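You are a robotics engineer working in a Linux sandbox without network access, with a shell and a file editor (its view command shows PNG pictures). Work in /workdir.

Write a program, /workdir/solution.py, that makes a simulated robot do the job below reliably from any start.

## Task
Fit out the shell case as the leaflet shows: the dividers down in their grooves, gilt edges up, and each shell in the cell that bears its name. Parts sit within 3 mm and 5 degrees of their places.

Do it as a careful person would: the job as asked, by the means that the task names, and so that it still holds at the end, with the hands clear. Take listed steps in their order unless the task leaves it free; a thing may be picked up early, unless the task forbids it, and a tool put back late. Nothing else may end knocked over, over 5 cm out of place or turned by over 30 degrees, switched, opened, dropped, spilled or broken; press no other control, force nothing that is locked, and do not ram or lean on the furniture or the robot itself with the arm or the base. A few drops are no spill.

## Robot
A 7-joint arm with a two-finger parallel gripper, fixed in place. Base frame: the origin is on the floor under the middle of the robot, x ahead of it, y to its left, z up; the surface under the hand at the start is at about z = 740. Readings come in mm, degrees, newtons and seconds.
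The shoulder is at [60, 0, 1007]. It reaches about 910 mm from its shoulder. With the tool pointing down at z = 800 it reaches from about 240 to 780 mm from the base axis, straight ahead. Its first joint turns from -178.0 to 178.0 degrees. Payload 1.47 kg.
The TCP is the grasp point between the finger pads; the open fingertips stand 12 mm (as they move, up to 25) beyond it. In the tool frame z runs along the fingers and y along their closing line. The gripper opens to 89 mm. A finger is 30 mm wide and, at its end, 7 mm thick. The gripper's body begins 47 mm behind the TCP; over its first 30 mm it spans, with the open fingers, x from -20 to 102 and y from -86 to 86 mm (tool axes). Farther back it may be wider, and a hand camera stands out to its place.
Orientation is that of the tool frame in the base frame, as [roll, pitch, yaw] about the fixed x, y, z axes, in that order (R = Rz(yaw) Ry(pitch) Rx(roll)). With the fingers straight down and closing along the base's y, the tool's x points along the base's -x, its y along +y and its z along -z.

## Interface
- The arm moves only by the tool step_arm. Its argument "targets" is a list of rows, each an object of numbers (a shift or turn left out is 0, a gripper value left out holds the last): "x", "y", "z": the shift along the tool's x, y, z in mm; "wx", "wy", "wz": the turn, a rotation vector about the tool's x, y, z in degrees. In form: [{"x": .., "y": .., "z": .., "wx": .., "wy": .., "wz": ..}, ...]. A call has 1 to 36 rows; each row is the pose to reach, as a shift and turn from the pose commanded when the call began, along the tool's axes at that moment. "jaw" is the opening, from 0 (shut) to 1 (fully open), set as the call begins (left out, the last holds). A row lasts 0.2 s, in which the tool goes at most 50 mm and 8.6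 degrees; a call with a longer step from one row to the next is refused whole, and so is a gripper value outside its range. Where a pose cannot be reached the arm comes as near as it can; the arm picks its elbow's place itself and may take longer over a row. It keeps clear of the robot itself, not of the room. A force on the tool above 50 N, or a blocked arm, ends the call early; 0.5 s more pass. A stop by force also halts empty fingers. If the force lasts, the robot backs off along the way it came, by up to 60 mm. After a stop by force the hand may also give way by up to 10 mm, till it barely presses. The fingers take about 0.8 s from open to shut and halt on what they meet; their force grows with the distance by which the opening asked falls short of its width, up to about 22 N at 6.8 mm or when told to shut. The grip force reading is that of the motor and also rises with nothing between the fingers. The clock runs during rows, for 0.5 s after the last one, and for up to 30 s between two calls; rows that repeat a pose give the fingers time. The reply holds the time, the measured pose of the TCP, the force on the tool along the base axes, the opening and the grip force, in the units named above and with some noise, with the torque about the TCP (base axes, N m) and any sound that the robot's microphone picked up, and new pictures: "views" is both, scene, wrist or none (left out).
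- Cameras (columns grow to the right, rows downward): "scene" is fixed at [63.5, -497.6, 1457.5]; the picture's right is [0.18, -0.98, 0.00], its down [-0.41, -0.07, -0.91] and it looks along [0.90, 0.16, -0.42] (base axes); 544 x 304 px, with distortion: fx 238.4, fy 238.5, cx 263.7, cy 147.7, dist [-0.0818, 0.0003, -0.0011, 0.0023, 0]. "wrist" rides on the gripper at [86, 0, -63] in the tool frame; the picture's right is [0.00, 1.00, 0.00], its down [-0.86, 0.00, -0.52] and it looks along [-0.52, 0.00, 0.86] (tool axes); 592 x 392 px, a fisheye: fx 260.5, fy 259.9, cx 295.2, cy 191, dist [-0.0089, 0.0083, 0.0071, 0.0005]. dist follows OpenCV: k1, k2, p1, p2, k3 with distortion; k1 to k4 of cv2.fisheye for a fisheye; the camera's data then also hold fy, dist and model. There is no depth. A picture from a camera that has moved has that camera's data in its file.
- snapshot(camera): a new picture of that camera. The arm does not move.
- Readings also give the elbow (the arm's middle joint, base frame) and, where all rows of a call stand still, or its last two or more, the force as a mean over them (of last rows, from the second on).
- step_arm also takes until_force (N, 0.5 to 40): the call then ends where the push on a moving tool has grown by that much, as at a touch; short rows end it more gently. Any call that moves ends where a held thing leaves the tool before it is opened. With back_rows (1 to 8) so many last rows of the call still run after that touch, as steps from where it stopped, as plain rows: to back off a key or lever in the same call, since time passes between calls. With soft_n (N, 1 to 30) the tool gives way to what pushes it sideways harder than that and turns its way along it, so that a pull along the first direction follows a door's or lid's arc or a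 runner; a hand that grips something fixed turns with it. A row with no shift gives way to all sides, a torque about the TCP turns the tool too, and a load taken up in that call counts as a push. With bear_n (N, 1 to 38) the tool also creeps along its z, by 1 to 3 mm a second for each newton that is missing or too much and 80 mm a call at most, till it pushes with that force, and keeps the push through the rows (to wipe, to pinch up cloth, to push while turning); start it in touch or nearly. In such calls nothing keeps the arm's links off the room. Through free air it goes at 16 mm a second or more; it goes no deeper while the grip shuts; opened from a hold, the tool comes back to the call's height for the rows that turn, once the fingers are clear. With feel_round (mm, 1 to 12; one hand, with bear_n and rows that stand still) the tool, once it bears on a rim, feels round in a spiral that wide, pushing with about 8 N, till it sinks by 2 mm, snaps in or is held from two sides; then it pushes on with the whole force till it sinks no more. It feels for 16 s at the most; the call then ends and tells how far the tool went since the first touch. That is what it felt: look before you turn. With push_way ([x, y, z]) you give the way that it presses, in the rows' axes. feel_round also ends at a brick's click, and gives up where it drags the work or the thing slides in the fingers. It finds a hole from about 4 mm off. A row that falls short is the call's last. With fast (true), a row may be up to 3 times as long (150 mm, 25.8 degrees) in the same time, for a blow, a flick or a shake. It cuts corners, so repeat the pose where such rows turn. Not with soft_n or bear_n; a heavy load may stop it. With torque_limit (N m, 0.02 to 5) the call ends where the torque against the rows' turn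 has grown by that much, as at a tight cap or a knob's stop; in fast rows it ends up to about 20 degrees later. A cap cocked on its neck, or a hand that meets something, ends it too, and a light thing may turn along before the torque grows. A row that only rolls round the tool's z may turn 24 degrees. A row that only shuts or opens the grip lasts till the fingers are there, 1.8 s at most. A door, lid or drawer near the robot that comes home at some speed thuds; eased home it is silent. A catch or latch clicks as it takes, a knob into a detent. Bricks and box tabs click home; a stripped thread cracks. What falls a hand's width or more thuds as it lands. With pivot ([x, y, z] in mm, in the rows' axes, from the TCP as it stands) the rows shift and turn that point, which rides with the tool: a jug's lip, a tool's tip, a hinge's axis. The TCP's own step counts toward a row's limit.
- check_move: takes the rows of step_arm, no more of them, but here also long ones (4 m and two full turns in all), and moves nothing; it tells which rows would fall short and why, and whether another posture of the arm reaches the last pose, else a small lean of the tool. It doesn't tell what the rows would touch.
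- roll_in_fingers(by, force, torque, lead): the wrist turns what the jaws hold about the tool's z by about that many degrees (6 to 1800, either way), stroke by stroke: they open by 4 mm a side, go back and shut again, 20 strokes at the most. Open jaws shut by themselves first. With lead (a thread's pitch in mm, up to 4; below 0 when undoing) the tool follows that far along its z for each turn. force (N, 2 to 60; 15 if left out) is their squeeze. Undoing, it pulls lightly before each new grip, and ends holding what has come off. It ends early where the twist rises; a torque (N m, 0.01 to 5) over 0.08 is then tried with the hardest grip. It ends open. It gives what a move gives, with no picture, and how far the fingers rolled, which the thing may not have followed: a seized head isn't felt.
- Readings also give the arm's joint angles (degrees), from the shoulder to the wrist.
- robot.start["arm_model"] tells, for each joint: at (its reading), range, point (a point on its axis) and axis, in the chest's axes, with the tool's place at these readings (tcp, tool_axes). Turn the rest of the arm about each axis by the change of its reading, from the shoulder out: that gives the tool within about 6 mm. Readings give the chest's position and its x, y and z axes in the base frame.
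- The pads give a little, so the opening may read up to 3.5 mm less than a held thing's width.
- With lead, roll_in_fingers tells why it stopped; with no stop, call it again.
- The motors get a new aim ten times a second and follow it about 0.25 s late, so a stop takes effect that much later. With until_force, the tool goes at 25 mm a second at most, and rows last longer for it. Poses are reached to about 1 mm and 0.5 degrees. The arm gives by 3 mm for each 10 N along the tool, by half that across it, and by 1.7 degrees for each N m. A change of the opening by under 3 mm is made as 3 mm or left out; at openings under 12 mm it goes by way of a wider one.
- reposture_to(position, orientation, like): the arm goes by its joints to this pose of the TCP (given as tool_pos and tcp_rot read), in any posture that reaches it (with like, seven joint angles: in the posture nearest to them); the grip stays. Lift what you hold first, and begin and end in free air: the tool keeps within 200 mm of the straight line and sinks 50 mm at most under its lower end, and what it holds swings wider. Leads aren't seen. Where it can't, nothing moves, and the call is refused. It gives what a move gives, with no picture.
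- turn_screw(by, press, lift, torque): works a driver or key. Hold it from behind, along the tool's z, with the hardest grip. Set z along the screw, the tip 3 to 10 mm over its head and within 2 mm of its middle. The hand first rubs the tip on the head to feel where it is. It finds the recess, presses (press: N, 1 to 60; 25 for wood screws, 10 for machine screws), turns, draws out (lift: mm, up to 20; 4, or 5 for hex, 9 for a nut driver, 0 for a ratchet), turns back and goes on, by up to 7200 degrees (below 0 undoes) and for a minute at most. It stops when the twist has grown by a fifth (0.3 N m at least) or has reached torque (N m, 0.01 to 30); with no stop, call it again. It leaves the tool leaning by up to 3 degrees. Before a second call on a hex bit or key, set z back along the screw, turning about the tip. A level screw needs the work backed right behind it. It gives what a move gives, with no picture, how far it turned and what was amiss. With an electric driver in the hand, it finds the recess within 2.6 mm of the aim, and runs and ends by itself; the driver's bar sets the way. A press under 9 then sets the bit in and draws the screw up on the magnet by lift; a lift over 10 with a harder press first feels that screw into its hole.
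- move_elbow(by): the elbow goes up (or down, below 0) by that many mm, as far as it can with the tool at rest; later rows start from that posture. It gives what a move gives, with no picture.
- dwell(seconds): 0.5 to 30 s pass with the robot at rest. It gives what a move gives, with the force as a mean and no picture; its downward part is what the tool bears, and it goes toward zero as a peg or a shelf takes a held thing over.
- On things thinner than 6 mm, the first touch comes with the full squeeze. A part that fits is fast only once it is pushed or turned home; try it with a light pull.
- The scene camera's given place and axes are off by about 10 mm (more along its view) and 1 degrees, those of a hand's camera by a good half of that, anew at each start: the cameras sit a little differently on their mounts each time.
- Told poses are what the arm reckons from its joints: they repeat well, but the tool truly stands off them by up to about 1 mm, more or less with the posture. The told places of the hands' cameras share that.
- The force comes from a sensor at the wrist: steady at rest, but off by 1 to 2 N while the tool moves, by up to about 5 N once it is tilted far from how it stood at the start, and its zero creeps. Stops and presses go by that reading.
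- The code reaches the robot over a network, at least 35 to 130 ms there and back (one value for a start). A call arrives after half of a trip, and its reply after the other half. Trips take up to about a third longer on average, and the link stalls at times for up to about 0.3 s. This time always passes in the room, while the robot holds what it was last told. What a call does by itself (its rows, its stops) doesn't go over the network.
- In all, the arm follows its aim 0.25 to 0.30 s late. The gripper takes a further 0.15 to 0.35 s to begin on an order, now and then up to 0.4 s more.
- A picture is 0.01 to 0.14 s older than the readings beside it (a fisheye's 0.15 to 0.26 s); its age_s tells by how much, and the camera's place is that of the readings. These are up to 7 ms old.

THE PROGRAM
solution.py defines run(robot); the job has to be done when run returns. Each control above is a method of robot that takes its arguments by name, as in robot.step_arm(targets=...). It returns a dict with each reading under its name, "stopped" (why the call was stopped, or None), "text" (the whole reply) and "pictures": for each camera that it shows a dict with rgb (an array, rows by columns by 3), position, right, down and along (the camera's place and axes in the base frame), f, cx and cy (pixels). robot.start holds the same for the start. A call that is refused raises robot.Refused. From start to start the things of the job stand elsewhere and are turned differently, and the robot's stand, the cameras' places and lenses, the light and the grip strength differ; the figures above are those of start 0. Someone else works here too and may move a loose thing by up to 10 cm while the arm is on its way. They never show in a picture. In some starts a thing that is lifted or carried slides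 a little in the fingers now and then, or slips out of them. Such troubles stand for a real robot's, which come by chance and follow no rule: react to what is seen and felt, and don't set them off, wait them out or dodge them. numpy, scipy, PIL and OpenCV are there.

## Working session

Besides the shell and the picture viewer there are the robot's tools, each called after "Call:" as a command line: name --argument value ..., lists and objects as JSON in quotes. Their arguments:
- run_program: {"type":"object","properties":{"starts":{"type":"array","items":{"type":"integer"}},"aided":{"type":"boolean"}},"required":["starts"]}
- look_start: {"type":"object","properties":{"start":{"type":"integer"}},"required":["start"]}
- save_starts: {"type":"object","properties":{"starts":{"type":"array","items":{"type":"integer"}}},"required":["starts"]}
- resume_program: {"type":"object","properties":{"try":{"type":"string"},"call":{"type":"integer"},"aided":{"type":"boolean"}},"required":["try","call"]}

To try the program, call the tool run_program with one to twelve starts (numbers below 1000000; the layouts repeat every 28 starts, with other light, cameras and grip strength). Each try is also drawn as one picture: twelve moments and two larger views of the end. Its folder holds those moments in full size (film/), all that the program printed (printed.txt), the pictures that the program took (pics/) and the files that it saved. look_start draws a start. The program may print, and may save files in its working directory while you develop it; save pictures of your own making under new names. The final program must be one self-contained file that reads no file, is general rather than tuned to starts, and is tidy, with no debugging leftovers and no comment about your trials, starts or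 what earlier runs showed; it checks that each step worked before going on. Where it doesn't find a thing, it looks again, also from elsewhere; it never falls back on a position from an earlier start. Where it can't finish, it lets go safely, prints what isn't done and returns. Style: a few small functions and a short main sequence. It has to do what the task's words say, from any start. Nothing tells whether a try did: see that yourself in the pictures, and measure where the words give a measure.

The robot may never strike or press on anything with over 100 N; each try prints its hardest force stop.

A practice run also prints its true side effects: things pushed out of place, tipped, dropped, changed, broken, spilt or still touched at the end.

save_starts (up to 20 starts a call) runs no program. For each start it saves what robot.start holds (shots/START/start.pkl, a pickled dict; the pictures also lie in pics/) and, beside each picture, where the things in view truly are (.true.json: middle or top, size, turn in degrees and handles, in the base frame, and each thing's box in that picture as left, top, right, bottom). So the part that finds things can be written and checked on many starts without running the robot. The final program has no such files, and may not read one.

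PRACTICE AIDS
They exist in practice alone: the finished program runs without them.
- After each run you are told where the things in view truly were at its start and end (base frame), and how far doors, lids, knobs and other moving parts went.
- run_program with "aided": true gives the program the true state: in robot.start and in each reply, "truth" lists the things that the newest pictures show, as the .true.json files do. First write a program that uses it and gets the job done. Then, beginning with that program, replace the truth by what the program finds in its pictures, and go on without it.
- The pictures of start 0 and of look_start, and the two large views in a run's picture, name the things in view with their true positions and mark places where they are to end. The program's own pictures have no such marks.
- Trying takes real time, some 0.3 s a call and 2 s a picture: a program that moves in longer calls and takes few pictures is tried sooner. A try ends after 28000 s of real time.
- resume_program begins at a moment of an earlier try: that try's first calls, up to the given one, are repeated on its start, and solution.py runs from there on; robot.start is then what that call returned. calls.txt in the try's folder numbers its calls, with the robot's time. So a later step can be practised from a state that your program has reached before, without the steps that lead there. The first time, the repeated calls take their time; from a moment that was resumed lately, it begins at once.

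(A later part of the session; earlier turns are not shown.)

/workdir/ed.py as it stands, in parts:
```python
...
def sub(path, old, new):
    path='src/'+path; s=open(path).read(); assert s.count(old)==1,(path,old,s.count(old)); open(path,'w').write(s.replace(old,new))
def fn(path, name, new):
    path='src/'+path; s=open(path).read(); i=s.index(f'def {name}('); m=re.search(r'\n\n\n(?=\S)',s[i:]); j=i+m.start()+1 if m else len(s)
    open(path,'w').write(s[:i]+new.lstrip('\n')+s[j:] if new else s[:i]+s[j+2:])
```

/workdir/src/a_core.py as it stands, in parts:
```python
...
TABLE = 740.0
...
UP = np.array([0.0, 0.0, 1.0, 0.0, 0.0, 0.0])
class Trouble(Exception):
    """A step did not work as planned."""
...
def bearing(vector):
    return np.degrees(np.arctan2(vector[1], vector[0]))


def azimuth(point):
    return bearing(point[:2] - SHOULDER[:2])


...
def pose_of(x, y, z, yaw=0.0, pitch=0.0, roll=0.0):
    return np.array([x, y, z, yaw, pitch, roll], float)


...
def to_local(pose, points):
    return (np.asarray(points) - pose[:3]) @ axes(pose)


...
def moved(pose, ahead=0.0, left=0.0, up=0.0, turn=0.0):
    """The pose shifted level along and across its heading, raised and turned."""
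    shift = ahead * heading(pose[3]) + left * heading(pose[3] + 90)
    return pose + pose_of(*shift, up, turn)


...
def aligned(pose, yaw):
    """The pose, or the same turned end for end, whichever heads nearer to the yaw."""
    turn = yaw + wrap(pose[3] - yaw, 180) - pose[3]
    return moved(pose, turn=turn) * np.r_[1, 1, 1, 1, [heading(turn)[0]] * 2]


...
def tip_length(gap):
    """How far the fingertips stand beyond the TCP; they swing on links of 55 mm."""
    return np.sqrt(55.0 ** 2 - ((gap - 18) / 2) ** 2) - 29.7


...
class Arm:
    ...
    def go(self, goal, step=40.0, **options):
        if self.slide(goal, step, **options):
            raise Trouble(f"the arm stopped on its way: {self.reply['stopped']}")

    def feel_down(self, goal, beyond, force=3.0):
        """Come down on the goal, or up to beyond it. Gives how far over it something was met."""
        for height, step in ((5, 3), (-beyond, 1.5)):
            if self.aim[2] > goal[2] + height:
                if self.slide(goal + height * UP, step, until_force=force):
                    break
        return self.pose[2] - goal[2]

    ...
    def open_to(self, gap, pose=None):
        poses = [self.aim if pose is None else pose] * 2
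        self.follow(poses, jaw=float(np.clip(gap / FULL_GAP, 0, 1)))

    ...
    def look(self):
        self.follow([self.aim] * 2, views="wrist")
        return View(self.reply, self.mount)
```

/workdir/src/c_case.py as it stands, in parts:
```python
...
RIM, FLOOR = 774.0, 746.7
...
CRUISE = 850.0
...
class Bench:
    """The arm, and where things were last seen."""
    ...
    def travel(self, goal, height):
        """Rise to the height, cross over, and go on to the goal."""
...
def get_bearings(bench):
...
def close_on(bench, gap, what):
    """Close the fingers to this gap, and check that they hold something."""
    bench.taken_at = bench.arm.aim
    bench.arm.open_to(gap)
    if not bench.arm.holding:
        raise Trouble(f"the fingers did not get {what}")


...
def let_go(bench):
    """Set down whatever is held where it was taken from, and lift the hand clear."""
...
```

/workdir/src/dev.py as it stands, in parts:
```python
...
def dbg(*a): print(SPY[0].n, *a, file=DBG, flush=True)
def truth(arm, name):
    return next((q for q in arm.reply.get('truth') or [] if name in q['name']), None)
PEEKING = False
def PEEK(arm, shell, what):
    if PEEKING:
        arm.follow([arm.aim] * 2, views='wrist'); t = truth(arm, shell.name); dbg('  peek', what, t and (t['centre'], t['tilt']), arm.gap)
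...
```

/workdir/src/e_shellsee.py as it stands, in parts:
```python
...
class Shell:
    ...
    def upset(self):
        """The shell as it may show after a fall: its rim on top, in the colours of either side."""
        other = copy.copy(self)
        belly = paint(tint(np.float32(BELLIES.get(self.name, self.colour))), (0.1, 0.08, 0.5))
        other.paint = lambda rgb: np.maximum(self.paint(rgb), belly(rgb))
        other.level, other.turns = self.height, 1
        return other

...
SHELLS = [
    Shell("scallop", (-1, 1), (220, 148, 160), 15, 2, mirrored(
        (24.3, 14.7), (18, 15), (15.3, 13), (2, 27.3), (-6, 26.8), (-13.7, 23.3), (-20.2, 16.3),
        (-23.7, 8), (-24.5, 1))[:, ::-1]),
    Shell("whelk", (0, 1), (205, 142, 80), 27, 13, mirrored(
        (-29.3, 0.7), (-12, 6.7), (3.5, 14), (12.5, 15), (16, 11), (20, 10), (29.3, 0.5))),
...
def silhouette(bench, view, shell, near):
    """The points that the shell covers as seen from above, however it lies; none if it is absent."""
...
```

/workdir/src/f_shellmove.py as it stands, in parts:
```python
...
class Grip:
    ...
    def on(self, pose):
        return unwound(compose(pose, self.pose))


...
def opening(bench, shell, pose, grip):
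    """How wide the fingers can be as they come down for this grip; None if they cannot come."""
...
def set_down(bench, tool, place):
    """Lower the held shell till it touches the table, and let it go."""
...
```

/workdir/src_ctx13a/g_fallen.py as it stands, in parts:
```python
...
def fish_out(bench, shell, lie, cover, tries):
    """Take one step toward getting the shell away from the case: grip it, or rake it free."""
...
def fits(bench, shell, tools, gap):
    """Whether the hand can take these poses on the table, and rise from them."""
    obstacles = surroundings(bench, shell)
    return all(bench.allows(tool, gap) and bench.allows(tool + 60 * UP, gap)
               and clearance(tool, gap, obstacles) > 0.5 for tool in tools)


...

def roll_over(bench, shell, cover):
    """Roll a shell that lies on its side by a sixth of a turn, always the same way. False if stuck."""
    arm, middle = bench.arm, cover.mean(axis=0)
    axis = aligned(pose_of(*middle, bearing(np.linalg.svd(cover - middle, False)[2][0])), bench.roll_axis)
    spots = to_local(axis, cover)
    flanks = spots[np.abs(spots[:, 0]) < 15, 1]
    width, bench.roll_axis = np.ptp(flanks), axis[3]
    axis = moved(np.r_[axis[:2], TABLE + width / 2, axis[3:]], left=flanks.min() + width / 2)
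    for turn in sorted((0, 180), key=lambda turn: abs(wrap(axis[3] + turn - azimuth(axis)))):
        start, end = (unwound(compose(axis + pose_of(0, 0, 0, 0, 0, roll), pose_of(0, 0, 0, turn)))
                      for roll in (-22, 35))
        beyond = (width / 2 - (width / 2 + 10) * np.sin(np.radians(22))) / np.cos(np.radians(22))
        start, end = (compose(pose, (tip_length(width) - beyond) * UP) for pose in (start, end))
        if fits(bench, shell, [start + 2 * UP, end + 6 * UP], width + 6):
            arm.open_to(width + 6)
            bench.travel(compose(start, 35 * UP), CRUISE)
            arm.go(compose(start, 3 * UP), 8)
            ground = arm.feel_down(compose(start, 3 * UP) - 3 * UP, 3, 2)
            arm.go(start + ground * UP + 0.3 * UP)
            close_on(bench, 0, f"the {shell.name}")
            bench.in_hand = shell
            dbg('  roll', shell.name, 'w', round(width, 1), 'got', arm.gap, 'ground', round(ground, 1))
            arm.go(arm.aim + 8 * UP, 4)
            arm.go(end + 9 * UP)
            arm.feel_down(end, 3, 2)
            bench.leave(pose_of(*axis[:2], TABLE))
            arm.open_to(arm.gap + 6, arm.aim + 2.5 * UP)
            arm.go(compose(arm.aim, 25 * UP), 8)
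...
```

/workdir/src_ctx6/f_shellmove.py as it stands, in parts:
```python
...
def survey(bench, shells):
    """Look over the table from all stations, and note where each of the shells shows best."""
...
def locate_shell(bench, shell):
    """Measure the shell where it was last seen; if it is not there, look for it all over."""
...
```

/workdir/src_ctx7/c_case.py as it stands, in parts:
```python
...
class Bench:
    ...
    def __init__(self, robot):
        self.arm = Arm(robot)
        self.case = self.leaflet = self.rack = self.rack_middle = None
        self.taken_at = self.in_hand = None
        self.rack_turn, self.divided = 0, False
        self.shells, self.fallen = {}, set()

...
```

```bash
cd /workdir && cat src/c_case.py; cat lib.py st.py drops.py res.py
```

```text
# ---------------------------------------------------------------- the case and the leaflet

RIM, FLOOR = 774.0, 746.7
OUTSIDE, INSIDE = np.array([130.0, 112.0]), np.array([118.0, 100.0])
CELL = np.array([81.0, 69.0])
WHOLE_TABLE = pose_of(560, 80, RIM), (340, 660)
GILT = np.array([0.5, 0.5, -1])
LEVEL = np.array([10, 10, 0, 3, 0, 0])
CASE = [(FELT, 0.4, patch(96, 78, step=6)), (ROSEWOOD, 0.4, border(124, 106)),
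        (CLOTH, 0.2, border(146, 128))]
LEAFLET = [(PAPER, 0.6, patch(2, 204, x=6)), (CLOTH, 0.4, patch(4, 204, x=-9)),
           (PAPER, -0.1, patch(2, 8, 6, 224)), (PAPER, -0.1, patch(2, 8, 6, -224))]


def case_edges(eye, divided=False):
    """The edges of the case's rim as seen from eye (origin on the rim), and of its gilt grid."""
    edges = []
    for axis, side in itertools.product((0, 1), (-1, 1)):
        out, along, pitch = np.eye(3)[axis] * side, np.eye(3)[1 - axis], CELL[1 - axis]
        lines = [(OUTSIDE[axis], (-1, eye @ out < OUTSIDE[axis], 0)), (INSIDE[axis], (1, 0, -0.5))]
        lines += [(CELL[axis] / 2 - 3 * face, face * GILT) for face in (-1, 1)] * divided
        for (offset, channel), cell in itertools.product(lines, (-1, 0, 1)):
            middle, half = out * offset + along * pitch * cell, along * (pitch / 2 - 8)
            edges.append(edge(middle - half, middle + half, out, channel))
    return np.concatenate(edges)


def in_case(case, points, margin=0):
    return np.all(np.abs(to_local(case, points)[..., :2]) < OUTSIDE + margin, axis=-1)


def cell_middle(case, points):
    """The middle of the nearest cell, in the case's frame."""
    return np.clip(np.rint(to_local(case, points)[..., :2] / CELL), -1, 1) * CELL


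def against_ground(view, case, points):
    """Which points the camera sees against the cloth or a cell's floor, not the case's wood."""
    rays = points - view.position
    ends = [view.position + rays * (z - view.position[2]) / rays[..., 2:] for z in (FLOOR, RIM)]
    middle = cell_middle(case, ends[0])
    in_cell = [np.abs(to_local(case, end)[..., :2] - middle) < CELL / 2 - 4 for end in ends]
    return np.all(in_cell, axis=(0, -1)) | ~(in_case(case, ends[0], 2) | in_case(case, ends[1], 2))


def label_score(view, case):
    """How white the strips are where the names stand, if the case reads this way round."""
    strips = np.stack([patch(100, 3, y=row * CELL[1] + 25) for row in (-1, 0)])
    points = to_world(case - (RIM - FLOOR) * UP, strips)
    return np.sum(PAPER(view.colours(points)) * view.sees(points))


def spot_case(view):
    score, case = search(view, CASE, *WHOLE_TABLE, 5, range(0, 180, 4))
    return case if score > 0.4 else None


def spot_leaflet(view):
    """How well the leaflet shows, and the middle of its lower front edge, heading into it."""
    return search(view, LEAFLET, pose_of(820, 100, TABLE), (150, 450), 3, range(-30, 31, 2))


# ---------------------------------------------------------------- keeping clear

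def box(pose, half_x, half_y, height):
    """An obstacle that stands on the table: the pose of its middle, and its half sizes."""
    return pose_of(*pose[:2], TABLE + height / 2, pose[3]), np.array([half_x, half_y, height / 2])


def over(obstacle, points):
    """Which points lie over the obstacle, or in it."""
    middle, half = obstacle
    return np.all(np.abs(to_local(middle, points)[..., :2]) < half[:2], axis=-1)


def hand_points(gap):
    """Points on the fingers, their links, the hand's body and its camera, in the tool's frame."""
    tip, inner = -tip_length(gap), gap / 2
    blocks = [(np.linspace(-15, 15, 7), inner + np.array([0, 3.5, 7]), tip + np.arange(0, 37, 4)),
              ([-8, -3, 3, 8], [inner + 10.4, inner + 13.8], tip + np.arange(8, 37, 4)),
              ([-15, 0, 15], [inner + 14, inner + 24], [tip + 40]),
              ([-20, 0, 20], [0, inner + 20, inner + 42], [47, 85]),
              ([-40, 40], [0, 40], [80, 160, 240]), ([70, 104], [0, 22], [45, 85]),
              ([-85], [0, 25], [110, 190])]
    half = np.array([point for block in blocks for point in itertools.product(*block)])
    return np.r_[half, half * [1, -1, 1]]


def clearance(pose, gap, obstacles):
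    """How near the hand comes to any of the obstacles; below zero it runs into one."""
    points, nearest = to_world(pose, hand_points(gap)), np.inf
    for middle, half in obstacles:
        beyond = np.abs(to_local(middle, points)) - half
        gaps = np.linalg.norm(np.maximum(beyond, 0), axis=1) + np.minimum(beyond.max(axis=1), 0)
        nearest = min(nearest, gaps.min())
    return nearest


def walls(case, divided=True):
    """The case's walls, and its dividers, as obstacles."""
    lines = [(124, 0, 6, 112), (0, 106, 130, 6), *[(40.5, 0, 3, 100), (0, 34.5, 118, 3)] * divided]
    return [box(moved(case, x * side, y * side), half_x, half_y, RIM - TABLE)
            for x, y, half_x, half_y in lines for side in (-1, 1)]


def leaning_face(foot):
    """The leaflet as an obstacle, with some room to spare."""
    face = compose(foot + pose_of(0, 0, 0, 0, -25), pose_of(90, 0, 150))
    return face, np.array([100.0, 222.0, 170.0])


# ---------------------------------------------------------------- looking around

CRUISE = 850.0
SWERVES = sorted(itertools.product((0, 30, -30, 60, -60, -100, -150), (0, 0.5, 1)),
                 key=lambda swerve: abs(swerve[0]) + 140 * swerve[1])
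STATIONS = [pose_of(*(SHOULDER[:2] + out * heading(way)), z, way, pitch)
            for way, out, z, pitch in ((45, 540, 990, 33), (10, 540, 990, 33), (-25, 540, 990, 33),
                                       (-40, 400, 980, 0), (0, 400, 980, 0), (40, 400, 980, 0))]


class Bench:
    """The arm, and where things were last seen."""

    def __init__(self, robot):
        self.arm = Arm(robot)
        self.case = self.leaflet = self.rack = self.rack_middle = None
        self.taken_at = self.left_at = self.in_hand = None
        self.stood, self.standing = None, []
        self.rack_turn, self.roll_axis, self.divided = 0, 0, False
        self.shells, self.fallen, self.backs = {}, set(), {}

    def move_case(self, case):
        """Note a new place of the case, and of the shells that lie in it."""
        for shell, pose in self.shells.items():
            if in_case(self.case, pose[:3]):
                self.shells[shell] = compose(case, relative(self.case, pose))
        self.case = case

    def leave(self, place):
        """Note where the shell in the hand is left; if it is gone already, it has fallen."""
        if not self.arm.holding:
            self.fallen.add(self.in_hand)
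        self.shells[self.in_hand], self.in_hand = place, None

    def allows(self, pose, gap=FULL_GAP, spare=0.0):
        return reachable(pose, spare) and (
            self.leaflet is None or clearance(pose, gap, [leaning_face(self.leaflet)]) > 0)

    def route(self, start, goal):
        """Poses by way of which the tool crosses over: straight, swerving, or leaning less."""
        steps = np.linspace(0, 1, 6)[1:, None]
        for spare, (out, upright), part in itertools.product((8, 0), SWERVES, (0.25, 0)):
            vias = [start + t * (goal - start) for t in (part, 1 - part)]
            vias = [via + pose_of(*out * heading(azimuth(via)), 2 * upright * via[4], 0,
                                  -upright * via[4]) for via in vias]
            legs = [(start, vias[0], 0), (*vias, spare), (goal, vias[1], 0)]
            if all(self.allows(pose, self.arm.gap, margin)
                   for a, b, margin in legs for pose in a + steps * (b - a)):
                return vias if out or upright else []
        return []

    def travel(self, goal, height):
        """Rise to the height, cross over, and go on to the goal."""
        arm = self.arm
        ends = [np.r_[p[:2], max(p[2], height), p[3:]] for p in (arm.aim, goal)]
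        for pose in (ends[0], *self.route(*ends), ends[1], goal):
            if np.abs(pose - arm.aim).max() > 0.05:
                arm.go(pose)
        arm.take_stock()

    def look_from(self, pose):
        arm = self.arm
        joints = arm.reply["joint angles"]
        if not arm.holding and (abs(joints[2]) > 50 or joints[5] < 0):
            way = azimuth(arm.aim)
            arm.slide(np.r_[arm.aim[:2], max(arm.aim[2], CRUISE), arm.aim[3:]])
            arm.slide(pose_of(*(SHOULDER[:2] + 420 * heading(way)), 960, way))
            arm.straighten()
        try:
            self.travel(pose, CRUISE)
        except Trouble:
            if arm.reply["stopped"]:
                raise
        return arm.look()

    def look_down(self, target, height, pitches=(25, 33, 15, 5), yaws=None):
        """Look with the camera at this height straight over the target, or as near as it gets."""
        yaws = azimuth(target) + np.array([0, 40, -40, 80, -80]) if yaws is None else yaws
        for back, yaw, pitch in itertools.product(range(0, 301, 20), yaws, pitches):
            pose = unwound(pose_of(*target[:2], TABLE + height, yaw, pitch))
            pose[:3] -= axes(pose) @ [86, 0, 63] + np.r_[back * heading(azimuth(target)), 0]
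            if pose[2] > RIM + 35 and self.allows(pose):
                return self.look_from(pose)
        raise Trouble("there is no place to look from")

    def seek(self, what, spot, near=None, views=()):
        """Try spot on the views at hand, from over the last known place, then from all around."""
        close = (self.look_down(near, 260) for _ in range(near is not None))
        for view in itertools.chain(views, close, map(self.look_from, STATIONS)):
            found = spot(view)
            if found is not None:
                return found
        raise Trouble(f"{what} is not to be seen")


def calibrate(bench):
    """Look at the case from all sides, for its place and the true mounting of the camera."""
    for _ in range(4):
        rough = bench.seek("the case", spot_case, bench.case, [bench.look_down(bench.case, 250)])
        views = [bench.look_down(rough, 250)]
        for turn, height, ahead, left in ((-120, 900, -10, 0), (-120, 835, -25, 0), (0, 835, -25, 0),
                                          (0, 880, -25, -140), (0, 920, 0, 0), (0, 880, -25, 140),
                                          (120, 900, -10, 0), (120, 835, -25, 0)):
            pose = moved(pose_of(*rough[:2], height, azimuth(rough) + turn), ahead, left)
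            if bench.allows(pose):
                views.append(bench.look_from(pose))
        share, case = fit(views, case_edges, rough, LEVEL, (20, 10, 5, 3), loose_mount=True)
        bench.case = max((case, moved(case, turn=180)), key=lambda c: label_score(views[0], c))
        if share > 0.8:
            bench.arm.mount = views[0].mount
            return
    raise Trouble("the case cannot be measured")


def get_bearings(bench):
    views = []
    for pose in STATIONS:
        views.insert(0, bench.look_from(pose))
        score, foot = best_of(map(spot_leaflet, views))
        if score > 0.9 - 0.08 * len(views) and len(views) > 1:
            break
    else:
        raise Trouble("the leaflet is not to be seen")
    bench.leaflet, bench.case = foot, bench.seek("the case", spot_case, views=views)
    calibrate(bench)


def sees_case(bench, view):
    """Measure the case anew in this view. False if it is not where it was."""
    share, case = fit([view], lambda eye: case_edges(eye, bench.divided), bench.case,
                      [10, 10, 2, 3, 0.5, 0.5])
    if share > 0.55:
        bench.move_case(pose_of(*case[:2], RIM, case[3]))
    return share > 0.55


def find_case(bench):
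    """Look down on the case and measure it, wherever it stands now."""
    for _ in range(3):
        view = bench.look_down(bench.case, 230)
        if sees_case(bench, view):
            return view
        bench.move_case(aligned(bench.seek("the case", spot_case, bench.case, [view]), bench.case[3]))
    raise Trouble("the case cannot be measured")


def close_on(bench, gap, what):
    """Close the fingers to this gap, and check that they hold something."""
    bench.taken_at = bench.arm.aim
    bench.arm.open_to(gap)
    if not bench.arm.holding:
        raise Trouble(f"the fingers did not get {what}")


def withdraw(arm):
    arm.slide(np.r_[arm.aim[:2], max(arm.aim[2], RIM + 40), arm.aim[3:]], 12)
    arm.take_stock()


def let_go(bench):
    """Set down whatever is held where it was taken from, and lift the hand clear."""
    arm = bench.arm
    try:
        if arm.holding:
            if distance(arm.aim, bench.taken_at) > 3:
                bench.travel(bench.taken_at + 50 * UP, CRUISE)
            arm.feel_down(bench.taken_at, 2)
    except Trouble:
        arm.feel_down(np.r_[arm.aim[:2], TABLE, arm.aim[3:]], 0)
    bench.left_at = arm.pose
    if bench.in_hand:
        bench.leave(pose_of(*arm.pose[:2], TABLE))
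    if arm.holding:
        arm.open_to(arm.gap + 5)
    withdraw(arm)
import glob
for f in sorted(glob.glob('src/[a-w]_*.py')): exec(compile(open(f).read(),f,'exec'))
from ds import *
np.set_printoptions(precision=2,suppress=True,linewidth=200)
Z=np.zeros(6)
def tpose(r,name,z=None):
    t=[q for q in r['truth'] if name in q['name']][0]
    return pose_of(*t['centre'][:2],t['centre'][2] if z is None else z,t['yaw'])
def dbg(*a): print(*a)
def RL(run,s):
    L=log(s,run); return {t[0]:(t[1],r) for t,r in L if t!='start'}
def VV(r): return View(r,r['mount'])
def draw(v,pts,col=(255,0,0),im=None,k=2):
    if im is None: im=cv2.resize(np.clip(v.rgb,0,255).astype(np.uint8),None,fx=k,fy=k,interpolation=cv2.INTER_CUBIC)
    for p in v.project(np.array(pts)): cv2.circle(im,(int(round((p[0]+.5)*k-.5)),int(round((p[1]+.5)*k-.5))),1,col,-1)
    return im
import re as _re
def sight(run,s,k,p=None,half=45,step=0.35,z=9):
    L=RL(run,s) if not isinstance(run,dict) else run; v=VV(L[k][1])
    im=np.clip(v.colours(grid(pose_of(*p[:2],p[2]+z,p[3] if len(p)>3 else 0),half,half,step)),0,255).astype(np.uint8)[::-1].copy()
    cv2.putText(im,f'{s}/{k}',(3,15),0,0.5,(255,255,255)); return im
def lies(run,s):
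    """(call, name, lie, tilt, true centre, seen pose, scores)"""
    out=[];last=None
    for l in open(f'runs/{run}_start{s}/dbg.txt'):
        m=_re.match(r'(\d+)  see (.*?) \[([\d., -]+)\] \[(.*)\]',l)
        if m: last=(int(m[1]),eval(m[3]),[float(x) for x in m[4].split()])
        m=_re.match(r'(\d+) LIE (.*) (upright|back|askew) \((\d+), (\[.*\])\)',l)
        if m: out.append((last[0],m[2],m[3],int(m[4]),eval(m[5]),last[2],last[1]))
    return out
import pickle, numpy as np, sys
def load(run, call, main='src/x_main.py'):
    import glob
    src=''.join(open(f).read() for f in sorted(glob.glob('src/[a-w]_*.py')))+open(main).read()
    G={}; exec(compile(src,'sol','exec'),G); G['dbg']=lambda *a: print(*a); G['PEEK']=lambda *a:None
    st=pickle.load(open(f'runs/{run}/states.pkl','rb'))[call]
    b=G['Bench'].__new__(G['Bench']); b.fallen=set(); b.in_hand=None
    for k,v in st.items():
        if k=='shells': b.shells={q:np.array(v[q.name]) for q in G['SHELLS'] if q.name in v}
        elif k=='standing': b.standing=[(np.array(p),np.array(h)) for p,h in v]
        elif k in('fallen','in_hand','mount'): pass
        else: setattr(b,k,np.array(v) if isinstance(v,list) else v)
    G['S']={q.name.split()[0]:q for q in G['SHELLS']}
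    return G,b
np.set_printoptions(precision=1, suppress=True, linewidth=200)
import sys,glob,re,collections
tot=collections.Counter()
for d in sorted(glob.glob(f'runs/{sys.argv[1]}_start*'),key=lambda d:int(d.split('start')[1])):
    acts='';drop=None
    for l in open(d+'/dbg.txt'):
        w=l.split()
        if len(w)<2: continue
        if w[1]=='DROP': drop=l.strip(); acts=''
        elif w[1]=='LIE': acts+=' '+{'upright':'U','back':'B','askew':'A'}[[x for x in w if x in('upright','back','askew')][0]]+(re.search(r'\((\d+)',l)[1] if '(' in l else '?')
        elif w[1] in('snatch',): acts+='s'+('+' if 'True' in l else '-')
        elif w[1] in('rake','draw','took','roll','stand','laid','push','tip'): acts+={'rake':'k','draw':'d','took':'t','roll':'r','stand':'T','laid':'L','push':'p','tip':'i'}[w[1]]
        elif w[1]=='TROUBLE' and 'dropped' not in l: acts+='!'+('CRASH' if 'CRASH' in l else '')
        elif w[1]=='RESULT':
            ok='FAILED' not in l; tot[ok]+=1
            if not ok or len(sys.argv)>2 or len(acts)>45: print(d[14:],re.sub(r' +',' ',drop or '').replace('DROP ','').replace('.',''),'|',acts,'|',re.sub(r'.*(ok|FAILED)',r'\1',l.strip()).replace('array','')[:70])
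            drop=None
print(tot)
# res.py main run_dir call : like resume.sh, adding the olive's first sighting where the state lacks it
import sys,pickle,re,subprocess
from lib import *
main,d,call=sys.argv[1],sys.argv[2],int(sys.argv[3])
st=dict(pickle.load(open(f'runs/{d}/states.pkl','rb'))[call])
if not st.get('backs'):
    run,s=d[:3],int(d.split('start')[1]); L=RL(run,s); sh=SHELLS[-1]
    for l in open(f'runs/{d}/dbg.txt'):
        if re.match(r'(\d+)  see olive',l):
            k=int(l.split()[0]); v=VV(L[k][1]); near=pose_of(*[float(x) for x in re.findall(r'\[([^\]]*)\]',l)[-1].split()][:3])
            st['backs']={'olive':np.round(speckles(v,sh,measure_shell(v,sh,near,np.array(st['case'])).pose).astype(float),2).tolist()}; break
for a in sys.argv[4:]: exec(a)
subprocess.run(['./build.sh',main]); open('solution.py','a').write(f'STATE = {st}\n')
```

```bash
cd /workdir && sed -n 270,292p src/g_fallen.py; python drops.py 061 | cut -c1-330; cat src/x_shell.py; cat ed.py
```

```text
            close_on(bench, 0, f"the {shell.name}")
            bench.in_hand = shell
            dbg('  roll', shell.name, 'w', round(width, 1), 'got', arm.gap, 'ground', round(ground, 1))
            arm.go(arm.aim + 8 * UP, 4)
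            arm.go(end + 9 * UP)
            arm.feel_down(end, 3, 2)
            bench.leave(pose_of(*axis[:2], TABLE))
            arm.open_to(arm.gap + 6, arm.aim + 2.5 * UP)
            arm.go(compose(arm.aim, 25 * UP), 8)
            withdraw(arm)
            return True
    return False


def right_shell(bench, shell, lie, pose, cover):
    """Take one step toward having a fallen shell on the table lie the right way up."""
    if lie == "back" and rim_grip(bench, shell, pose):
        turn_over(bench, shell, *rim_grip(bench, shell, pose))
    elif lie == "back":
        return restage(bench, shell, pose, rim_grip)
    elif not roll_over(bench, shell, cover):
        return restage(bench, shell, pose, lambda *_: True)
    return True
0 495 olive in cell [-1 -0] off [ 244 -201] z 22 yaw -33 tilt 61 |  A61s+ A56t A56t A56t A56t A56t A56t A56t A56t A56t A56t A56t A56t A56t! | FAILED the olive does not stay in its place (56, ([-591.1,  178.3]), -
0 979 starfish out cell [-0 -1] off [ -67 -1003] z 0 yaw 85 tilt 157 |  B157! B157! A157r! | FAILED the arm stopped on its way: stopped in row 8: the held thing le
0 1183 scallop in cell [-1 1] off [ 34 -145] z 19 yaw 7 tilt 47 |  A47s+! B167kk B167k B167k B167k B167k B167k B167k B167kk B167kk B167k B167 B167 B167 B167! | FAILED the scallop does not stay in its place (167, ([0.3, 5.6]), -26)
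1 367 olive in cell [ 1 -1] off [09 69] z 9 yaw -32 tilt 135 |  A135s+ A135t A135t A135t A135t A135t A135t A135t A135t A135t A135t A135t A135t A135t! | FAILED the olive does not stay in its place (135, ([134.3, -55.6]), -2
1 1410 whelk in cell [-1 1] off [203 146] z 26 yaw -42 tilt 64 |  A64s+ A90r A90r A90t A90r A90r A90r A90t A90r A90r A90r A90r A90t A90r! | FAILED the whelk does not stay in its place (90, ([ 56.4, 126.4]), 60)
6 254 turret in cell [-0 -1] off [-43 183] z 5 yaw 23 tilt 90 |  A90s- A90kk A90kk A71kk A71s+ A90t A90t A90t A90t A90t A90t A90t A90t A90t! | FAILED the turret does not stay in its place (90, ([ -71.8, -203.3]), 
6 586 scallop in cell [-0 1] off [-257 19] z 23 yaw -44 tilt 51 |  A51s- B167k A167k A167kk B167k B167 B167 B167 B167 B167 B167 B167 B167 B167! | FAILED the scallop does not stay in its place (167, ([79. ,  2.5]), -1
6 961 whelk in cell [ 1 -0] off [ 177 -138] z 21 yaw -54 tilt 61 |  A61s+ U0tL! U0tL! U0tL! | FAILED the whelk does not go into its cell (0, ([ 221.4, -117.6]), -35
6 1245 olive out cell [ 1 -1] off [ 70 -54] z 3 yaw -117 tilt 135 |  A135t A135t A135r A178t A178t A178t A178t A178t A178t A178t A178t A178t A178t A178t! | FAILED the olive does not stay in its place (178, ([310.8, -73.9]), -1
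7 259 turret out cell [ 0 -1] off [ 55 -548] z -1 yaw 3 tilt 171 |  U171s+s+! U171s+s- A90t A90r A90r A71r U0tL U0 | ok (0, ([-0.7, -0. ]), 0)
7  |  A0s+ U0tL U0d U0 U0! U0! U0! U0! | FAILED there is no way to take hold of the scallop (0, ([404.5, 144. ]
7 605 urchin in cell [-0 -1] off [-108 91] z 10 yaw -85 tilt 180 |  B180kk B180kk B180kk B180kk B180kk B180kk B180s- B180kk B180s- B180kk B177s+ B180T U0tL U0 | ok (0, ([-1. ,  1.1]), 0)
7 922 starfish in cell [ 1 -0] off [-125 -227] z 25 yaw -84 tilt 56 |  A56s- A71kk A52s- A68kk A45s- U0kk U0kk U0kk U0kk U0kk U0kk U0kk U0k U0kk! | FAILED the starfish does not stay in its place (0, ([85.1, -3.4]), -64
7 1213 whelk in cell [1 1] off [-168 -22] z 9 yaw 42 tilt 90 |  A90s+ A90r A90r A90r A90! A90r A90t A90r A90r A90t A90r A90r A90t A90t A90t A90t A90r A90t A90t! | FAILED the whelk does not stay in its place (90, ([ 277.5, -285.1]), -
7 1685 olive in cell [1 1] off [207 -51] z 9 yaw 78 tilt 90 |  A90s- A90kk A56s+s+ A56r A135r A178r A135r A90r A90r A56r U0tL U0 | ok (0, ([ 1.1, -0.3]), 0)
7 1978 moon snail out cell [ 1 -0] off [ 754 -176] z 3 yaw 25 tilt 0 |  U0t U0tL! U0tL! U0tL! | FAILED the moon snail does not go into its cell (159, ([101.8, -49.4])
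10 619 cowrie out cell [ 1 -1] off [671 -28] z 3 yaw -101 tilt 0 |  U0! U0! U0! | FAILED there is no way to take hold of the cowrie (0, ([229.3, -68.1])
10 676 whelk in cell [0 1] off [ 368 -217] z 40 yaw -4 tilt 0 |  A0s+! A88s- A88kk A90k A90k A90s- A90k A90k A90k A90s- A90k A90s+ A90r A90r A90t! | FAILED the whelk does not stay in its place (90, ([210.8, -43.1]), -82
10 1036 starfish in cell [1 1] off [ 01 182] z 21 yaw -159 tilt 67 |  A67s+ B157t B157! B157! B157T! | FAILED the fingers did not get the starfish (0, ([ -29.9, -128.5]), 54
10 1177 cockle out cell [ 1 -0] off [991 -37] z 2 yaw 138 tilt 163 |  B163! B163! B163! | FAILED there is no room to turn the cockle over (163, ([ 98.6, -68.9])
11 484 scallop in cell [0 0] off [ 59 218] z 23 yaw -5 tilt 56 |  A56s- B167kk B167k B167k B167k B167k B167k B167k B167k B167kk B167k B167k B167k B167kk! | FAILED the scallop does not stay in its place (167, ([ 75.9, -62. ]), 
11 799 starfish in cell [0 0] off [61 96] z 18 yaw -17 tilt 13 |  A13s- A13 A13 A13 A13s- A13k A23s- A17k A21s- A20 A20s- A18k A21s- A17! | FAILED the starfish does not stay in its place (17, ([ 7., 11.]), -21)
11 1202 olive out cell [ 0 -1] off [ 261 -726] z 3 yaw 13 tilt 135 |  A135t A135t A135t A135t A135t A135r A90r A90t A90r A56r U0tL U0 | ok (0, ([0.6, 1.2]), 0)
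12 243 turret out cell [ 1 -1] off [ 761 -18 ] z -1 yaw -17 tilt 90 |  A90t A90t A90t A90t A90t A90t A90t A90t A90t A90t A90t A90t A90t A90t! | FAILED the turret does not stay in its place (90, ([485.8,  81.6]), -3
12 780 scallop out cell [0 1] off [ 224 1091] z 0 yaw 68 tilt 167 |  B167t B167! B167! B167! | FAILED there is no room to turn the scallop over (167, ([378., 103.]),
12 1081 whelk in cell [0 1] off [111 48] z 13 yaw 31 tilt 35 |  A35s- A0kk U0s+s- A0kk A0s+ U0tL U0d U0d U0d U0d U0d U0d U0d U0d! | FAILED the whelk does not stay in its place (0, ([-2. , -0.4]), 20)
12 1340 olive out cell [1 1] off [ 856 -327] z 3 yaw 25 tilt 90 |  A90t A90t A90r A135r A178r A135r A90r A90r A90r A56r U0tL U0 | ok (0, ([-0.6,  0.9]), 1)
12 1609 moon snail out cell [1 1] off [ -09 1503] z 3 yaw -142 tilt 180 |  A180s- A180kk A180s- A180kk A180s- A180kk A180s- A180k A180s- A180kk A180s- A180kk A180s- A180k! | FAILED the moon snail does not stay in its place (180, ([ -1.3, 222.7]
13 249 olive in cell [0 1] off [227 -63] z 9 yaw 56 tilt 0 |  U0kk U0kk U0kk U0kk U0kk U0kk U0kk U0kk U0kk U0kk U0s+ U0tL U0 | ok (0, ([1.6, 0.4]), 0)
13 762 turret in cell [-1 0] off [ 77 127] z 5 yaw 20 tilt 134 |  A134s- A134kk A134s+s+ A134r A90r A90r A90r A90r A90r U0tL U0 | ok (0, ([1. , 0.7]), 0)
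13 1017 starfish in cell [-1 1] off [249 159] z 24 yaw 22 tilt 97 |  A97s+ B157! B157! B157! | FAILED the fingers did not get the starfish (157, ([-33.6, 177.1]), 23
13 1229 cowrie in cell [-0 1] off [-228 -132] z 15 yaw 53 tilt 127 | !!! | FAILED the cowrie is not to be seen (127, ([58.5, 60.3]), 53)
13 1439 whelk out cell [-1 1] off [-75 836] z 3 yaw -66 tilt 90 |  A90t A90t A90t A90t A90t A90t A90t A90t A90t A90t A90t A90t A90t A90t! | FAILED the whelk does not stay in its place (90, ([-194.8,  147.3]), -
Counter({True: 46, False: 26})


def attempt(bench, step, *arguments, tries=3):
    for left in reversed(range(tries)):
        try:
            return step(bench, *arguments)
        except (Trouble, bench.arm.robot.Refused) as trouble:
            dbg('TROUBLE', trouble)
            let_go(bench)
            if not left:
                raise Trouble(trouble) from None

def run(robot):
    bench = Bench(robot); arm = bench.arm
    for name in bench.todo:
        shell = next(s for s in SHELLS if s.name.startswith(name))
        try:
            print(name, attempt(bench, place_shell, shell, tries=2))
        except Trouble as e: print('FAILED', e)
import re
def sub(path, old, new):
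    path='src/'+path; s=open(path).read(); assert s.count(old)==1,(path,old,s.count(old)); open(path,'w').write(s.replace(old,new))
def fn(path, name, new):
    path='src/'+path; s=open(path).read(); i=s.index(f'def {name}('); m=re.search(r'\n\n\n(?=\S)',s[i:]); j=i+m.start()+1 if m else len(s)
    open(path,'w').write(s[:i]+new.lstrip('\n')+s[j:] if new else s[:i]+s[j+2:])
```

```bash
cd /workdir && grep -H LOST runs/*/dbg.txt | grep -v "^runs/06[01]" | sed 's/runs\///; s/\/dbg.txt//' | cut -c1-170 | tail -60; ls runs | sed 's/_start.*//' | uniq -c | tr '\n' ' '
```

```text
039_start312:539 LOST 937.3 place_shell>draw_shell>come_free [659.6 298.5 792.7 -91.6  -0.2   0.9] gap 16.8
039_start312:576 LOST 1014.8 place_shell>draw_shell>open_to [ 662.7  299.7  790.7 -113.2   -0.1    0.2] gap 21.2
039_start312:590 LOST 1044.4 place_shell>draw_shell>open_to [ 663.   299.3  792.8 -115.4   -0.2    0.2] gap 17.6
039_start312:603 LOST 1072.7 place_shell>draw_shell>open_to [ 663.4  299.1  791.5 -115.4   -0.1    0. ] gap 22.4
039_start312:616 LOST 1100.6 place_shell>draw_shell>open_to [ 663.5  300.1  788.4 -114.2   -0.1    0.2] gap 26.4
039_start312:630 LOST 1129.5 place_shell>draw_shell>open_to [ 663.   301.   790.3 -113.6   -0.2    0.3] gap 22.0
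039_start312:643 LOST 1156.7 place_shell>draw_shell>open_to [ 663.4  302.2  788.6 -114.7   -0.1    0. ] gap 27.2
039_start312:644 LOST 1157.9 attempt>place_shell>draw_shell [ 663.4  303.2  793.8 -110.6   -0.1    0. ] gap 20.4
039_start312:656 LOST 1184.6 place_shell>draw_shell>open_to [ 663.5  302.6  791.1 -115.1   -0.1    0.1] gap 23.6
039_start312:669 LOST 1212.5 place_shell>draw_shell>open_to [ 664.3  303.   788.6 -115.9   -0.     0.1] gap 27.6
039_start312:727 LOST 1324.9 fish_out>lift_out>withdraw [668.  304.  811.3 -11.6  -0.2  -0.2] gap 0.0
039_start312:802 LOST 1469.9 fish_out>lift_out>withdraw [670.4 303.2 807.1  -1.6  -0.1   0. ] gap 4.0
039_start312:878 LOST 1613.7 fish_out>lift_out>withdraw [672.3 301.8 812.9  -1.5  -0.3   0.1] gap 3.6
039_start312:951 LOST 1754.1 fish_out>lift_out>open_to [673.6 301.6 795.2  -1.4   0.5  -0. ] gap 6.0
039_start312:1028 LOST 1906.2 fish_out>lift_out>withdraw [670.7 302.8 812.    8.3  -0.2  -0.1] gap 4.0
039_start312:1103 LOST 2052.1 fish_out>lift_out>withdraw [678.5 303.  810.1  -1.5   0.2  -0.2] gap 4.0
039_start312:1177 LOST 2195.3 fish_out>lift_out>open_to [673.7 304.1 795.4  -1.5   0.5   0.4] gap 0.0
039_start312:1252 LOST 2341.2 fish_out>lift_out>open_to [673.3 303.5 795.3   8.6   0.3  -0. ] gap 4.0
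039_start312:1328 LOST 2487.2 fish_out>lift_out>withdraw [677.4 302.4 813.5  -1.9  -0.    0.1] gap 4.0
039_start312:1702 LOST 3128.4 fish_out>lift_out>withdraw [670.7 303.5 808.2  -1.8   0.3  -0.1] gap 4.0
039_start312:1776 LOST 3274.2 fish_out>lift_out>open_to [672.2 304.  795.4   8.3   0.6  -0.1] gap 4.0
039_start312:2004 LOST 3717.0 fish_out>lift_out>withdraw [669.2 303.2 813.    8.3  -0.    0. ] gap 0.0
039_start312:2079 LOST 3862.2 fish_out>lift_out>withdraw [668.4 303.4 812.3   8.2  -0.   -0.1] gap 0.0
039_start312:2193 LOST 4088.5 fish_out>lift_out>open_to [677.1 304.  795.9  -1.7   0.4   0.3] gap 0.0
039_start312:2269 LOST 4237.2 fish_out>lift_out>withdraw [670.2 304.  810.5  -1.6  -0.1   0.1] gap 3.6
039_start312:2343 LOST 4383.4 fish_out>lift_out>open_to [671.7 303.9 795.5   8.2   0.5   0.1] gap 4.0
039_start312:2419 LOST 4534.3 fish_out>lift_out>withdraw [670.7 305.  808.   -1.5   0.1   0.1] gap 3.6
039_start312:2484 LOST 4659.7 fish_out>lift_out>open_to [678.9 304.  795.4  -1.6   0.3   0.3] gap 4.0
039_start312:2551 LOST 4786.6 fish_out>lift_out>withdraw [671.2 300.2 812.6   8.4  -0.2  -0.2] gap 0.0
039_start312:2626 LOST 4929.2 fish_out>lift_out>open_to [678.2 304.7 795.7  -1.8   0.4   0. ] gap 3.2
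039_start316:459 LOST 701.0 place_shell>draw_shell>open_to [494.8 336.9 790.7 -83.9   0.2   0.2] gap 22.9
039_start316:460 LOST 703.1 attempt>place_shell>draw_shell [494.9 337.3 792.9 -86.9   0.3   0.4] gap 18.4
041_start320:342 LOST 564.4 place_shell>lay_in_cell>travel [ 677.9 -162.7  810.9  -56.8    0.2   -0.1] gap 44.8
042_start4:174 LOST 289.2 fit_divider>aim_divider>travel [589.4 262.  830.   -1.7  25.1   0.1] gap 0.0
043_start11:56 LOST 85.0 attempt>fit_divider [532.3 484.6 829.9 -11.4  25.   -0.2] gap 0.0
044_start11:106 LOST 164.6 carry_divider>lay_on_case>feel_down [540.1  76.  805.6  15.7  -7.7  -0.2] gap 0.0
045_start5:388 LOST 643.6 carry_divider>lay_on_case>travel [518.1 444.2 844.6  26.6   0.1   0.1] gap 0.0
045_start5:389 LOST 644.1 attempt>let_go>withdraw [518.  444.2 844.4  26.6  -0.    0.1] gap 0.0
045_start9:264 LOST 467.2 attempt>let_go>withdraw [562.2 471.9 790.8   6.1   0.1   0. ] gap 0.0
045_start9:300 LOST 533.8 attempt>let_go>withdraw [561.1 473.2 790.9   6.2   0.1  -0.1] gap 0.0
046_start7:100 LOST 694.1 attempt>let_go>withdraw [537.8 230.7 806.   25.9   0.3  -0.1] gap 0.0
052_start332:287 LOST 490.7 place_shell>draw_shell>open_to [605.1 287.4 788.6  -0.   -0.   -0.3] gap 27.2
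052_start332:370 LOST 621.7 attempt>let_go>travel [461.4 -45.9 850.3 -26.1   0.4   0.1] gap 40.5
052_start333:310 LOST 517.1 place_shell>restage>take_shell [833.3  26.  795.9  29.6  19.7   0.2] gap 21.3
052_start333:713 LOST 1178.0 draw_shell>come_free>withdraw [571.3 281.  791.3  -1.1  -0.1   0.1] gap 42.8
052_start333:736 LOST 1221.6 draw_shell>come_free>open_to [576.3 278.2 781.1 -37.3  -0.   -0.2] gap 40.9
052_start333:749 LOST 1248.1 place_shell>draw_shell>come_free [575.  278.9 778.9 142.6  -0.1   0. ] gap 39.5
052_start334:357 LOST 592.0 place_shell>lay_in_cell>travel [655.4 201.7 815.2   2.6  10.1  -0.3] gap 32.8
052_start339:237 LOST 368.5 attempt>let_go>travel [670.9 320.2 849.5  -5.7   4.7  -0.1] gap 0.0
052_start340:359 LOST 607.0 place_shell>lay_in_cell>travel [653.6 364.9 811.7  -7.6   9.8   0.2] gap 43.3
052_start341:158 LOST 259.9 fit_divider>aim_divider>travel [434.6 447.  852.1  17.5  14.   -0. ] gap 0.0
055_start339:2 LOST 330.4 seat_divider>aim_divider>travel [477.3 113.  834.5   1.6   5.2   0.2] gap 0.0
059_start344:575 LOST 962.7 place_shell>lay_in_cell>travel [492.7 257.  812.7 179.7  -0.   -0.1] gap 29.6
059_start348:384 LOST 651.4 place_shell>restage>take_shell [ 261.6  -82.9  788.4 -163.    10.1    0.1] gap 39.2
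059_start348:408 LOST 698.2 take_shell>close_on>open_to [ 266.4  -86.8  770.3 -163.4    9.7    0.4] gap 41.6
059_start348:409 LOST 699.2 attempt>let_go>withdraw [ 264.3  -86.7  788.4 -163.3    9.8    0.1] gap 43.5
059_start348:581 LOST 970.6 place_shell>restage>take_shell [ 264.9  -87.6  788.9 -161.4    9.8    0.3] gap 38.1
059_start350:454 LOST 778.5 take_shell>close_on>open_to [ 830.7 -133.   770.2  -12.4   20.2   -0.1] gap 43.2
059_start350:479 LOST 819.4 restage>set_down>feel_down [ 646.5 -107.2  806.6   22.6   20.2    0.1] gap 43.6
059_start353:263 LOST 434.8 place_shell>lay_in_cell>travel [467.3 169.6 810.6  13.    0.2   0.2] gap 43.3
      1 002       1 004       1 005       1 006      12 007       1 008       1 009       1 010       1 011       4 012       4 013       1 014       1 015       1 016       1 017      10 018       1 019       1 020       1 021       1 022       1 023       1 024       1 025       1 026      12 027       1 029       1 030       1 031       6 032       1 033       1 034       1 035      12 036       1 037       1 038      12 039       1 040      12 041      12 042       4 043       6 044       4 045       1 046       1 047       6 048       1 049       1 050       1 051      12 052       1 053       1 054       1 055       1 056       1 057       1 058      12 059       1 060       8 061 
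```

```bash
cd /workdir && cp -r src src_ctx14a && python - <<'EOF'
from ed import *
fn('g_fallen.py','roll_over','''
def roll_over(bench, shell, cover):
    """Take the shell by its ends and lay it on a bare place, rolled away from the robot by a sixth
    of a turn. False if the hand has no room for that."""
    arm, middle = bench.arm, cover.mean(axis=0)
    across = pose_of(*middle[:2], TABLE, bearing(np.linalg.svd(cover - middle, False)[2][1]))
    along, length = to_local(across, cover)[:, 1], np.ptp(shell.outline[:, 0])
    across = aligned(moved(across, left=(along.min() + along.max()) / 2), azimuth(middle))
    tool, gap = moved(across, 7, up=tip_length(length)), length + 16
    goals = (pose_of(*spot[:2], TABLE + 24, azimuth(spot) + turn, 57)
             for spot in free_spots(bench, shell, middle) for turn in (0, 30, -30, 60, -60))
    goal = next((goal for goal in goals if fits(bench, shell, [goal], gap)), None)
    if goal is None or not fits(bench, shell, [tool], gap):
        return False
    grasp(bench, shell, tool, gap, length)
    bench.travel(goal + 30 * UP, CRUISE)
    PEEK(arm, shell, 'over')
    set_down(bench, goal, pose_of(*goal[:2], TABLE))
    return True
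''')
fn('f_shellmove.py','take_shell','''
def grasp(bench, shell, tool, gap, width):
    """Feel for the ground on both sides of the shell, grip it and lift it over the case's rim."""
    arm, shorter = bench.arm, (tip_length(width) - tip_length(gap)) * np.cos(np.radians(tool[4]))
    arm.open_to(gap)
    bench.travel(tool + 35 * UP, RIM + 40)
    ground = arm.feel_down(tool - shorter * UP, 3)
    if ground > 2:
        raise Trouble(f"the fingers came down on something by the {shell.name}")
    arm.go(tool + (ground - (1 if tool[4] > 5 else 0.3)) * UP)
    close_on(bench, width - 9, f"the {shell.name}")
    bench.in_hand = shell
    dbg('  took', shell.name, 'pitch', round(tool[4]), 'w', round(width, 1), 'open', round(gap, 1), 'gap', arm.gap, 'ground', round(ground, 1), arm.reply['force'])
    arm.go(tool + 48 * UP, 10)
    if not arm.holding:
        raise Trouble(f"the {shell.name} slipped out")


def take_shell(bench, shell, pose, grip):
    grasp(bench, shell, grip.on(pose), opening(bench, shell, pose, grip), grip.width)
''')
sub('c_case.py','self.rack_turn, self.roll_axis, self.divided = 0, 0, False','self.rack_turn, self.divided = 0, False')
EOF
cat > src/x_roll.py <<'EOF'


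def run(robot):
    global PEEKING; PEEKING = True
    bench = Bench(robot); arm = bench.arm
    get_bearings(bench); bench.rack_middle = pose_of(0, 900, TABLE); survey(bench); dbg('SURVEYED')
    for shell in [s for s in SHELLS if s.slender]:
        locate_shell(bench, shell); bench.fallen.add(shell)
        for k in range(8):
            try:
                lie, pose, cover = locate_shell(bench, shell)
                t = truth(arm, shell.name); dbg('LIE', shell.name, lie, t and (t['tilt'], t['centre']))
                if lie != 'askew':
                    cover = silhouette(bench, arm.look(), shell.upset(), pose)
                if not roll_over(bench, shell, cover):
                    dbg('no fit'); fish_out(bench, shell, 'askew', cover, 0)
            except Trouble as e:
                dbg('TROUBLE', e); let_go(bench)
EOF
./build.sh src/x_roll.py; grep -n "rack_middle" src/[a-w]_*.py | head
```

```text
src/c_case.py:129:        self.case = self.leaflet = self.rack = self.rack_middle = None
src/d_div.py:130:    side = np.sign(to_local(handle, bench.rack_middle[:3])[1])
src/d_div.py:158:        middle = bench.rack if left == len(GROOVES) else bench.rack_middle
src/d_div.py:160:        bench.rack_middle = moved(divider, left=aside - wrap(aside - SLOT_PITCH / 2, SLOT_PITCH))
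src/d_div.py:166:                    plan_divider(bench, name, turned_about(pose, bench.rack_middle, angle * share),
src/d_stray.py:87:    for place in (bench.left_at, bench.rack_middle, bench.case):
src/d_stray.py:88:        overlay = Overlay(ring_views(bench, place), rack_boxes(bench.rack_middle), bench.standing)
src/d_stray.py:102:    plate, *rails = rack_boxes(bench.rack_middle)
src/d_stray.py:120:    around = walls(bench.case, False) + bench.standing + rack_boxes(bench.rack_middle)
src/d_stray.py:150:    around = walls(bench.case, False) + bench.standing + rack_boxes(bench.rack_middle)
```

Call:
run_program --starts '[0,1]' --aided true

```text
start 0: the program ran to its end; ended at 1448 s after 1026 calls; force stops 0; side effects: none; picture: runs/062_start0/film.png
truly, at the start (base frame, mm): shell case middle [447.0, 204.0, 757.0], turned 93.0 degrees; long divider middle [521.0, 558.0, 760.0], turned -1.0 degrees; long divider middle [520.0, 510.0, 760.0], turned -1.0 degrees; short divider middle [520.0, 462.0, 760.0], turned -1.0 degrees; short divider middle [519.0, 414.0, 760.0], turned -1.0 degrees; small scallop shell middle [843.0, -110.0, 747.0], turned -37.0 degrees; small whelk shell middle [611.0, -14.0, 753.0], turned 163.0 degrees; small cockle shell middle [741.0, 58.0, 750.0], turned 2.0 degrees; small cowrie shell middle [509.0, -132.0, 750.0], turned -141.0 degrees; small red starfish middle [691.0, 239.0, 747.0], turned -73.0 degrees; small moon snail shell middle [670.0, -237.0, 750.0], turned 87.0 degrees; small turret shell middle [395.0, -1.0, 749.0], turned 177.0 degrees; small urchin shell middle [503.0, -210.0, 751.0], turned -119.0 degrees; small olive shell middle [399.0, -79.0, 750.0], turned 17.0 degrees; divider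 block middle [520.0, 486.0, 747.0], turned -1.0 degrees
truly, at the end (base frame, mm): shell case middle [447.0, 204.0, 757.0], turned 93.0 degrees; long divider middle [521.0, 558.0, 760.0], turned -1.0 degrees; long divider middle [520.0, 510.0, 760.0], turned -1.0 degrees; short divider middle [520.0, 462.0, 760.0], turned -1.0 degrees; short divider middle [519.0, 414.0, 760.0], turned -1.0 degrees; small scallop shell middle [843.0, -110.0, 747.0], turned -37.0 degrees; small whelk shell middle [646.0, -36.0, 750.0], turned 134.0 degrees; small cockle shell middle [741.0, 58.0, 750.0], turned 2.0 degrees; small cowrie shell middle [585.0, -210.0, 750.0], turned -171.0 degrees; small red starfish middle [691.0, 239.0, 747.0], turned -73.0 degrees; small moon snail shell middle [670.0, -237.0, 750.0], turned 87.0 degrees; small turret shell middle [627.0, -91.0, 746.0], turned 107.0 degrees; small urchin shell middle [503.0, -210.0, 751.0], turned -119.0 degrees; small olive shell middle [458.0, -64.0, 751.0], turned 140.0 degrees

start 1: the program ran to its end; ended at 1524 s after 1020 calls; force stops 0; side effects: none; picture: runs/062_start1/film.png
truly, at the start (base frame, mm): shell case middle [568.0, 157.0, 757.0], turned 173.0 degrees; long divider middle [578.0, 493.0, 760.0], turned 4.0 degrees; long divider middle [582.0, 445.0, 760.0], turned 4.0 degrees; short divider middle [586.0, 397.0, 760.0], turned 4.0 degrees; short divider middle [589.0, 349.0, 760.0], turned 4.0 degrees; small scallop shell middle [540.0, -251.0, 747.0], turned -96.0 degrees; small whelk shell middle [715.0, -43.0, 753.0], turned 41.0 degrees; small cockle shell middle [380.0, -157.0, 750.0], turned -125.0 degrees; small cowrie shell middle [316.0,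 -18.0, 750.0], turned 74.0 degrees; small red starfish middle [756.0, 55.0, 747.0], turned 7.0 degrees; small moon snail shell middle [637.0, -19.0, 750.0], turned 155.0 degrees; small turret shell middle [642.0, -120.0, 749.0], turned 61.0 degrees; small urchin shell middle [319.0, 72.0, 751.0], turned 147.0 degrees; small olive shell middle [444.0, -80.0, 750.0], turned -148.0 degrees
truly, at the end (base frame, mm): shell case middle [568.0, 157.0, 757.0], turned 173.0 degrees; long divider middle [578.0, 493.0, 760.0], turned 4.0 degrees; long divider middle [582.0, 445.0, 760.0], turned 4.0 degrees; short divider middle [586.0, 397.0, 760.0], turned 4.0 degrees; short divider middle [589.0, 349.0, 760.0], turned 4.0 degrees; small scallop shell middle [540.0, -251.0, 747.0], turned -96.0 degrees; small whelk shell middle [505.0, -101.0, 750.0], turned -80.0 degrees; small cockle shell middle [380.0, -157.0, 750.0], turned -125.0 degrees; small cowrie shell middle [452.0, -369.0, 750.0], turned 79.0 degrees; small red starfish middle [756.0, 55.0, 747.0], turned 7.0 degrees; small moon snail shell middle [637.0, -19.0, 750.0], turned 155.0 degrees; small turret shell middle [529.0, -387.0, 746.0], turned 72.0 degrees; small urchin shell middle [319.0, 72.0, 751.0], turned 147.0 degrees; small olive shell middle [355.0, -280.0, 751.0], turned -76.0 degrees
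```

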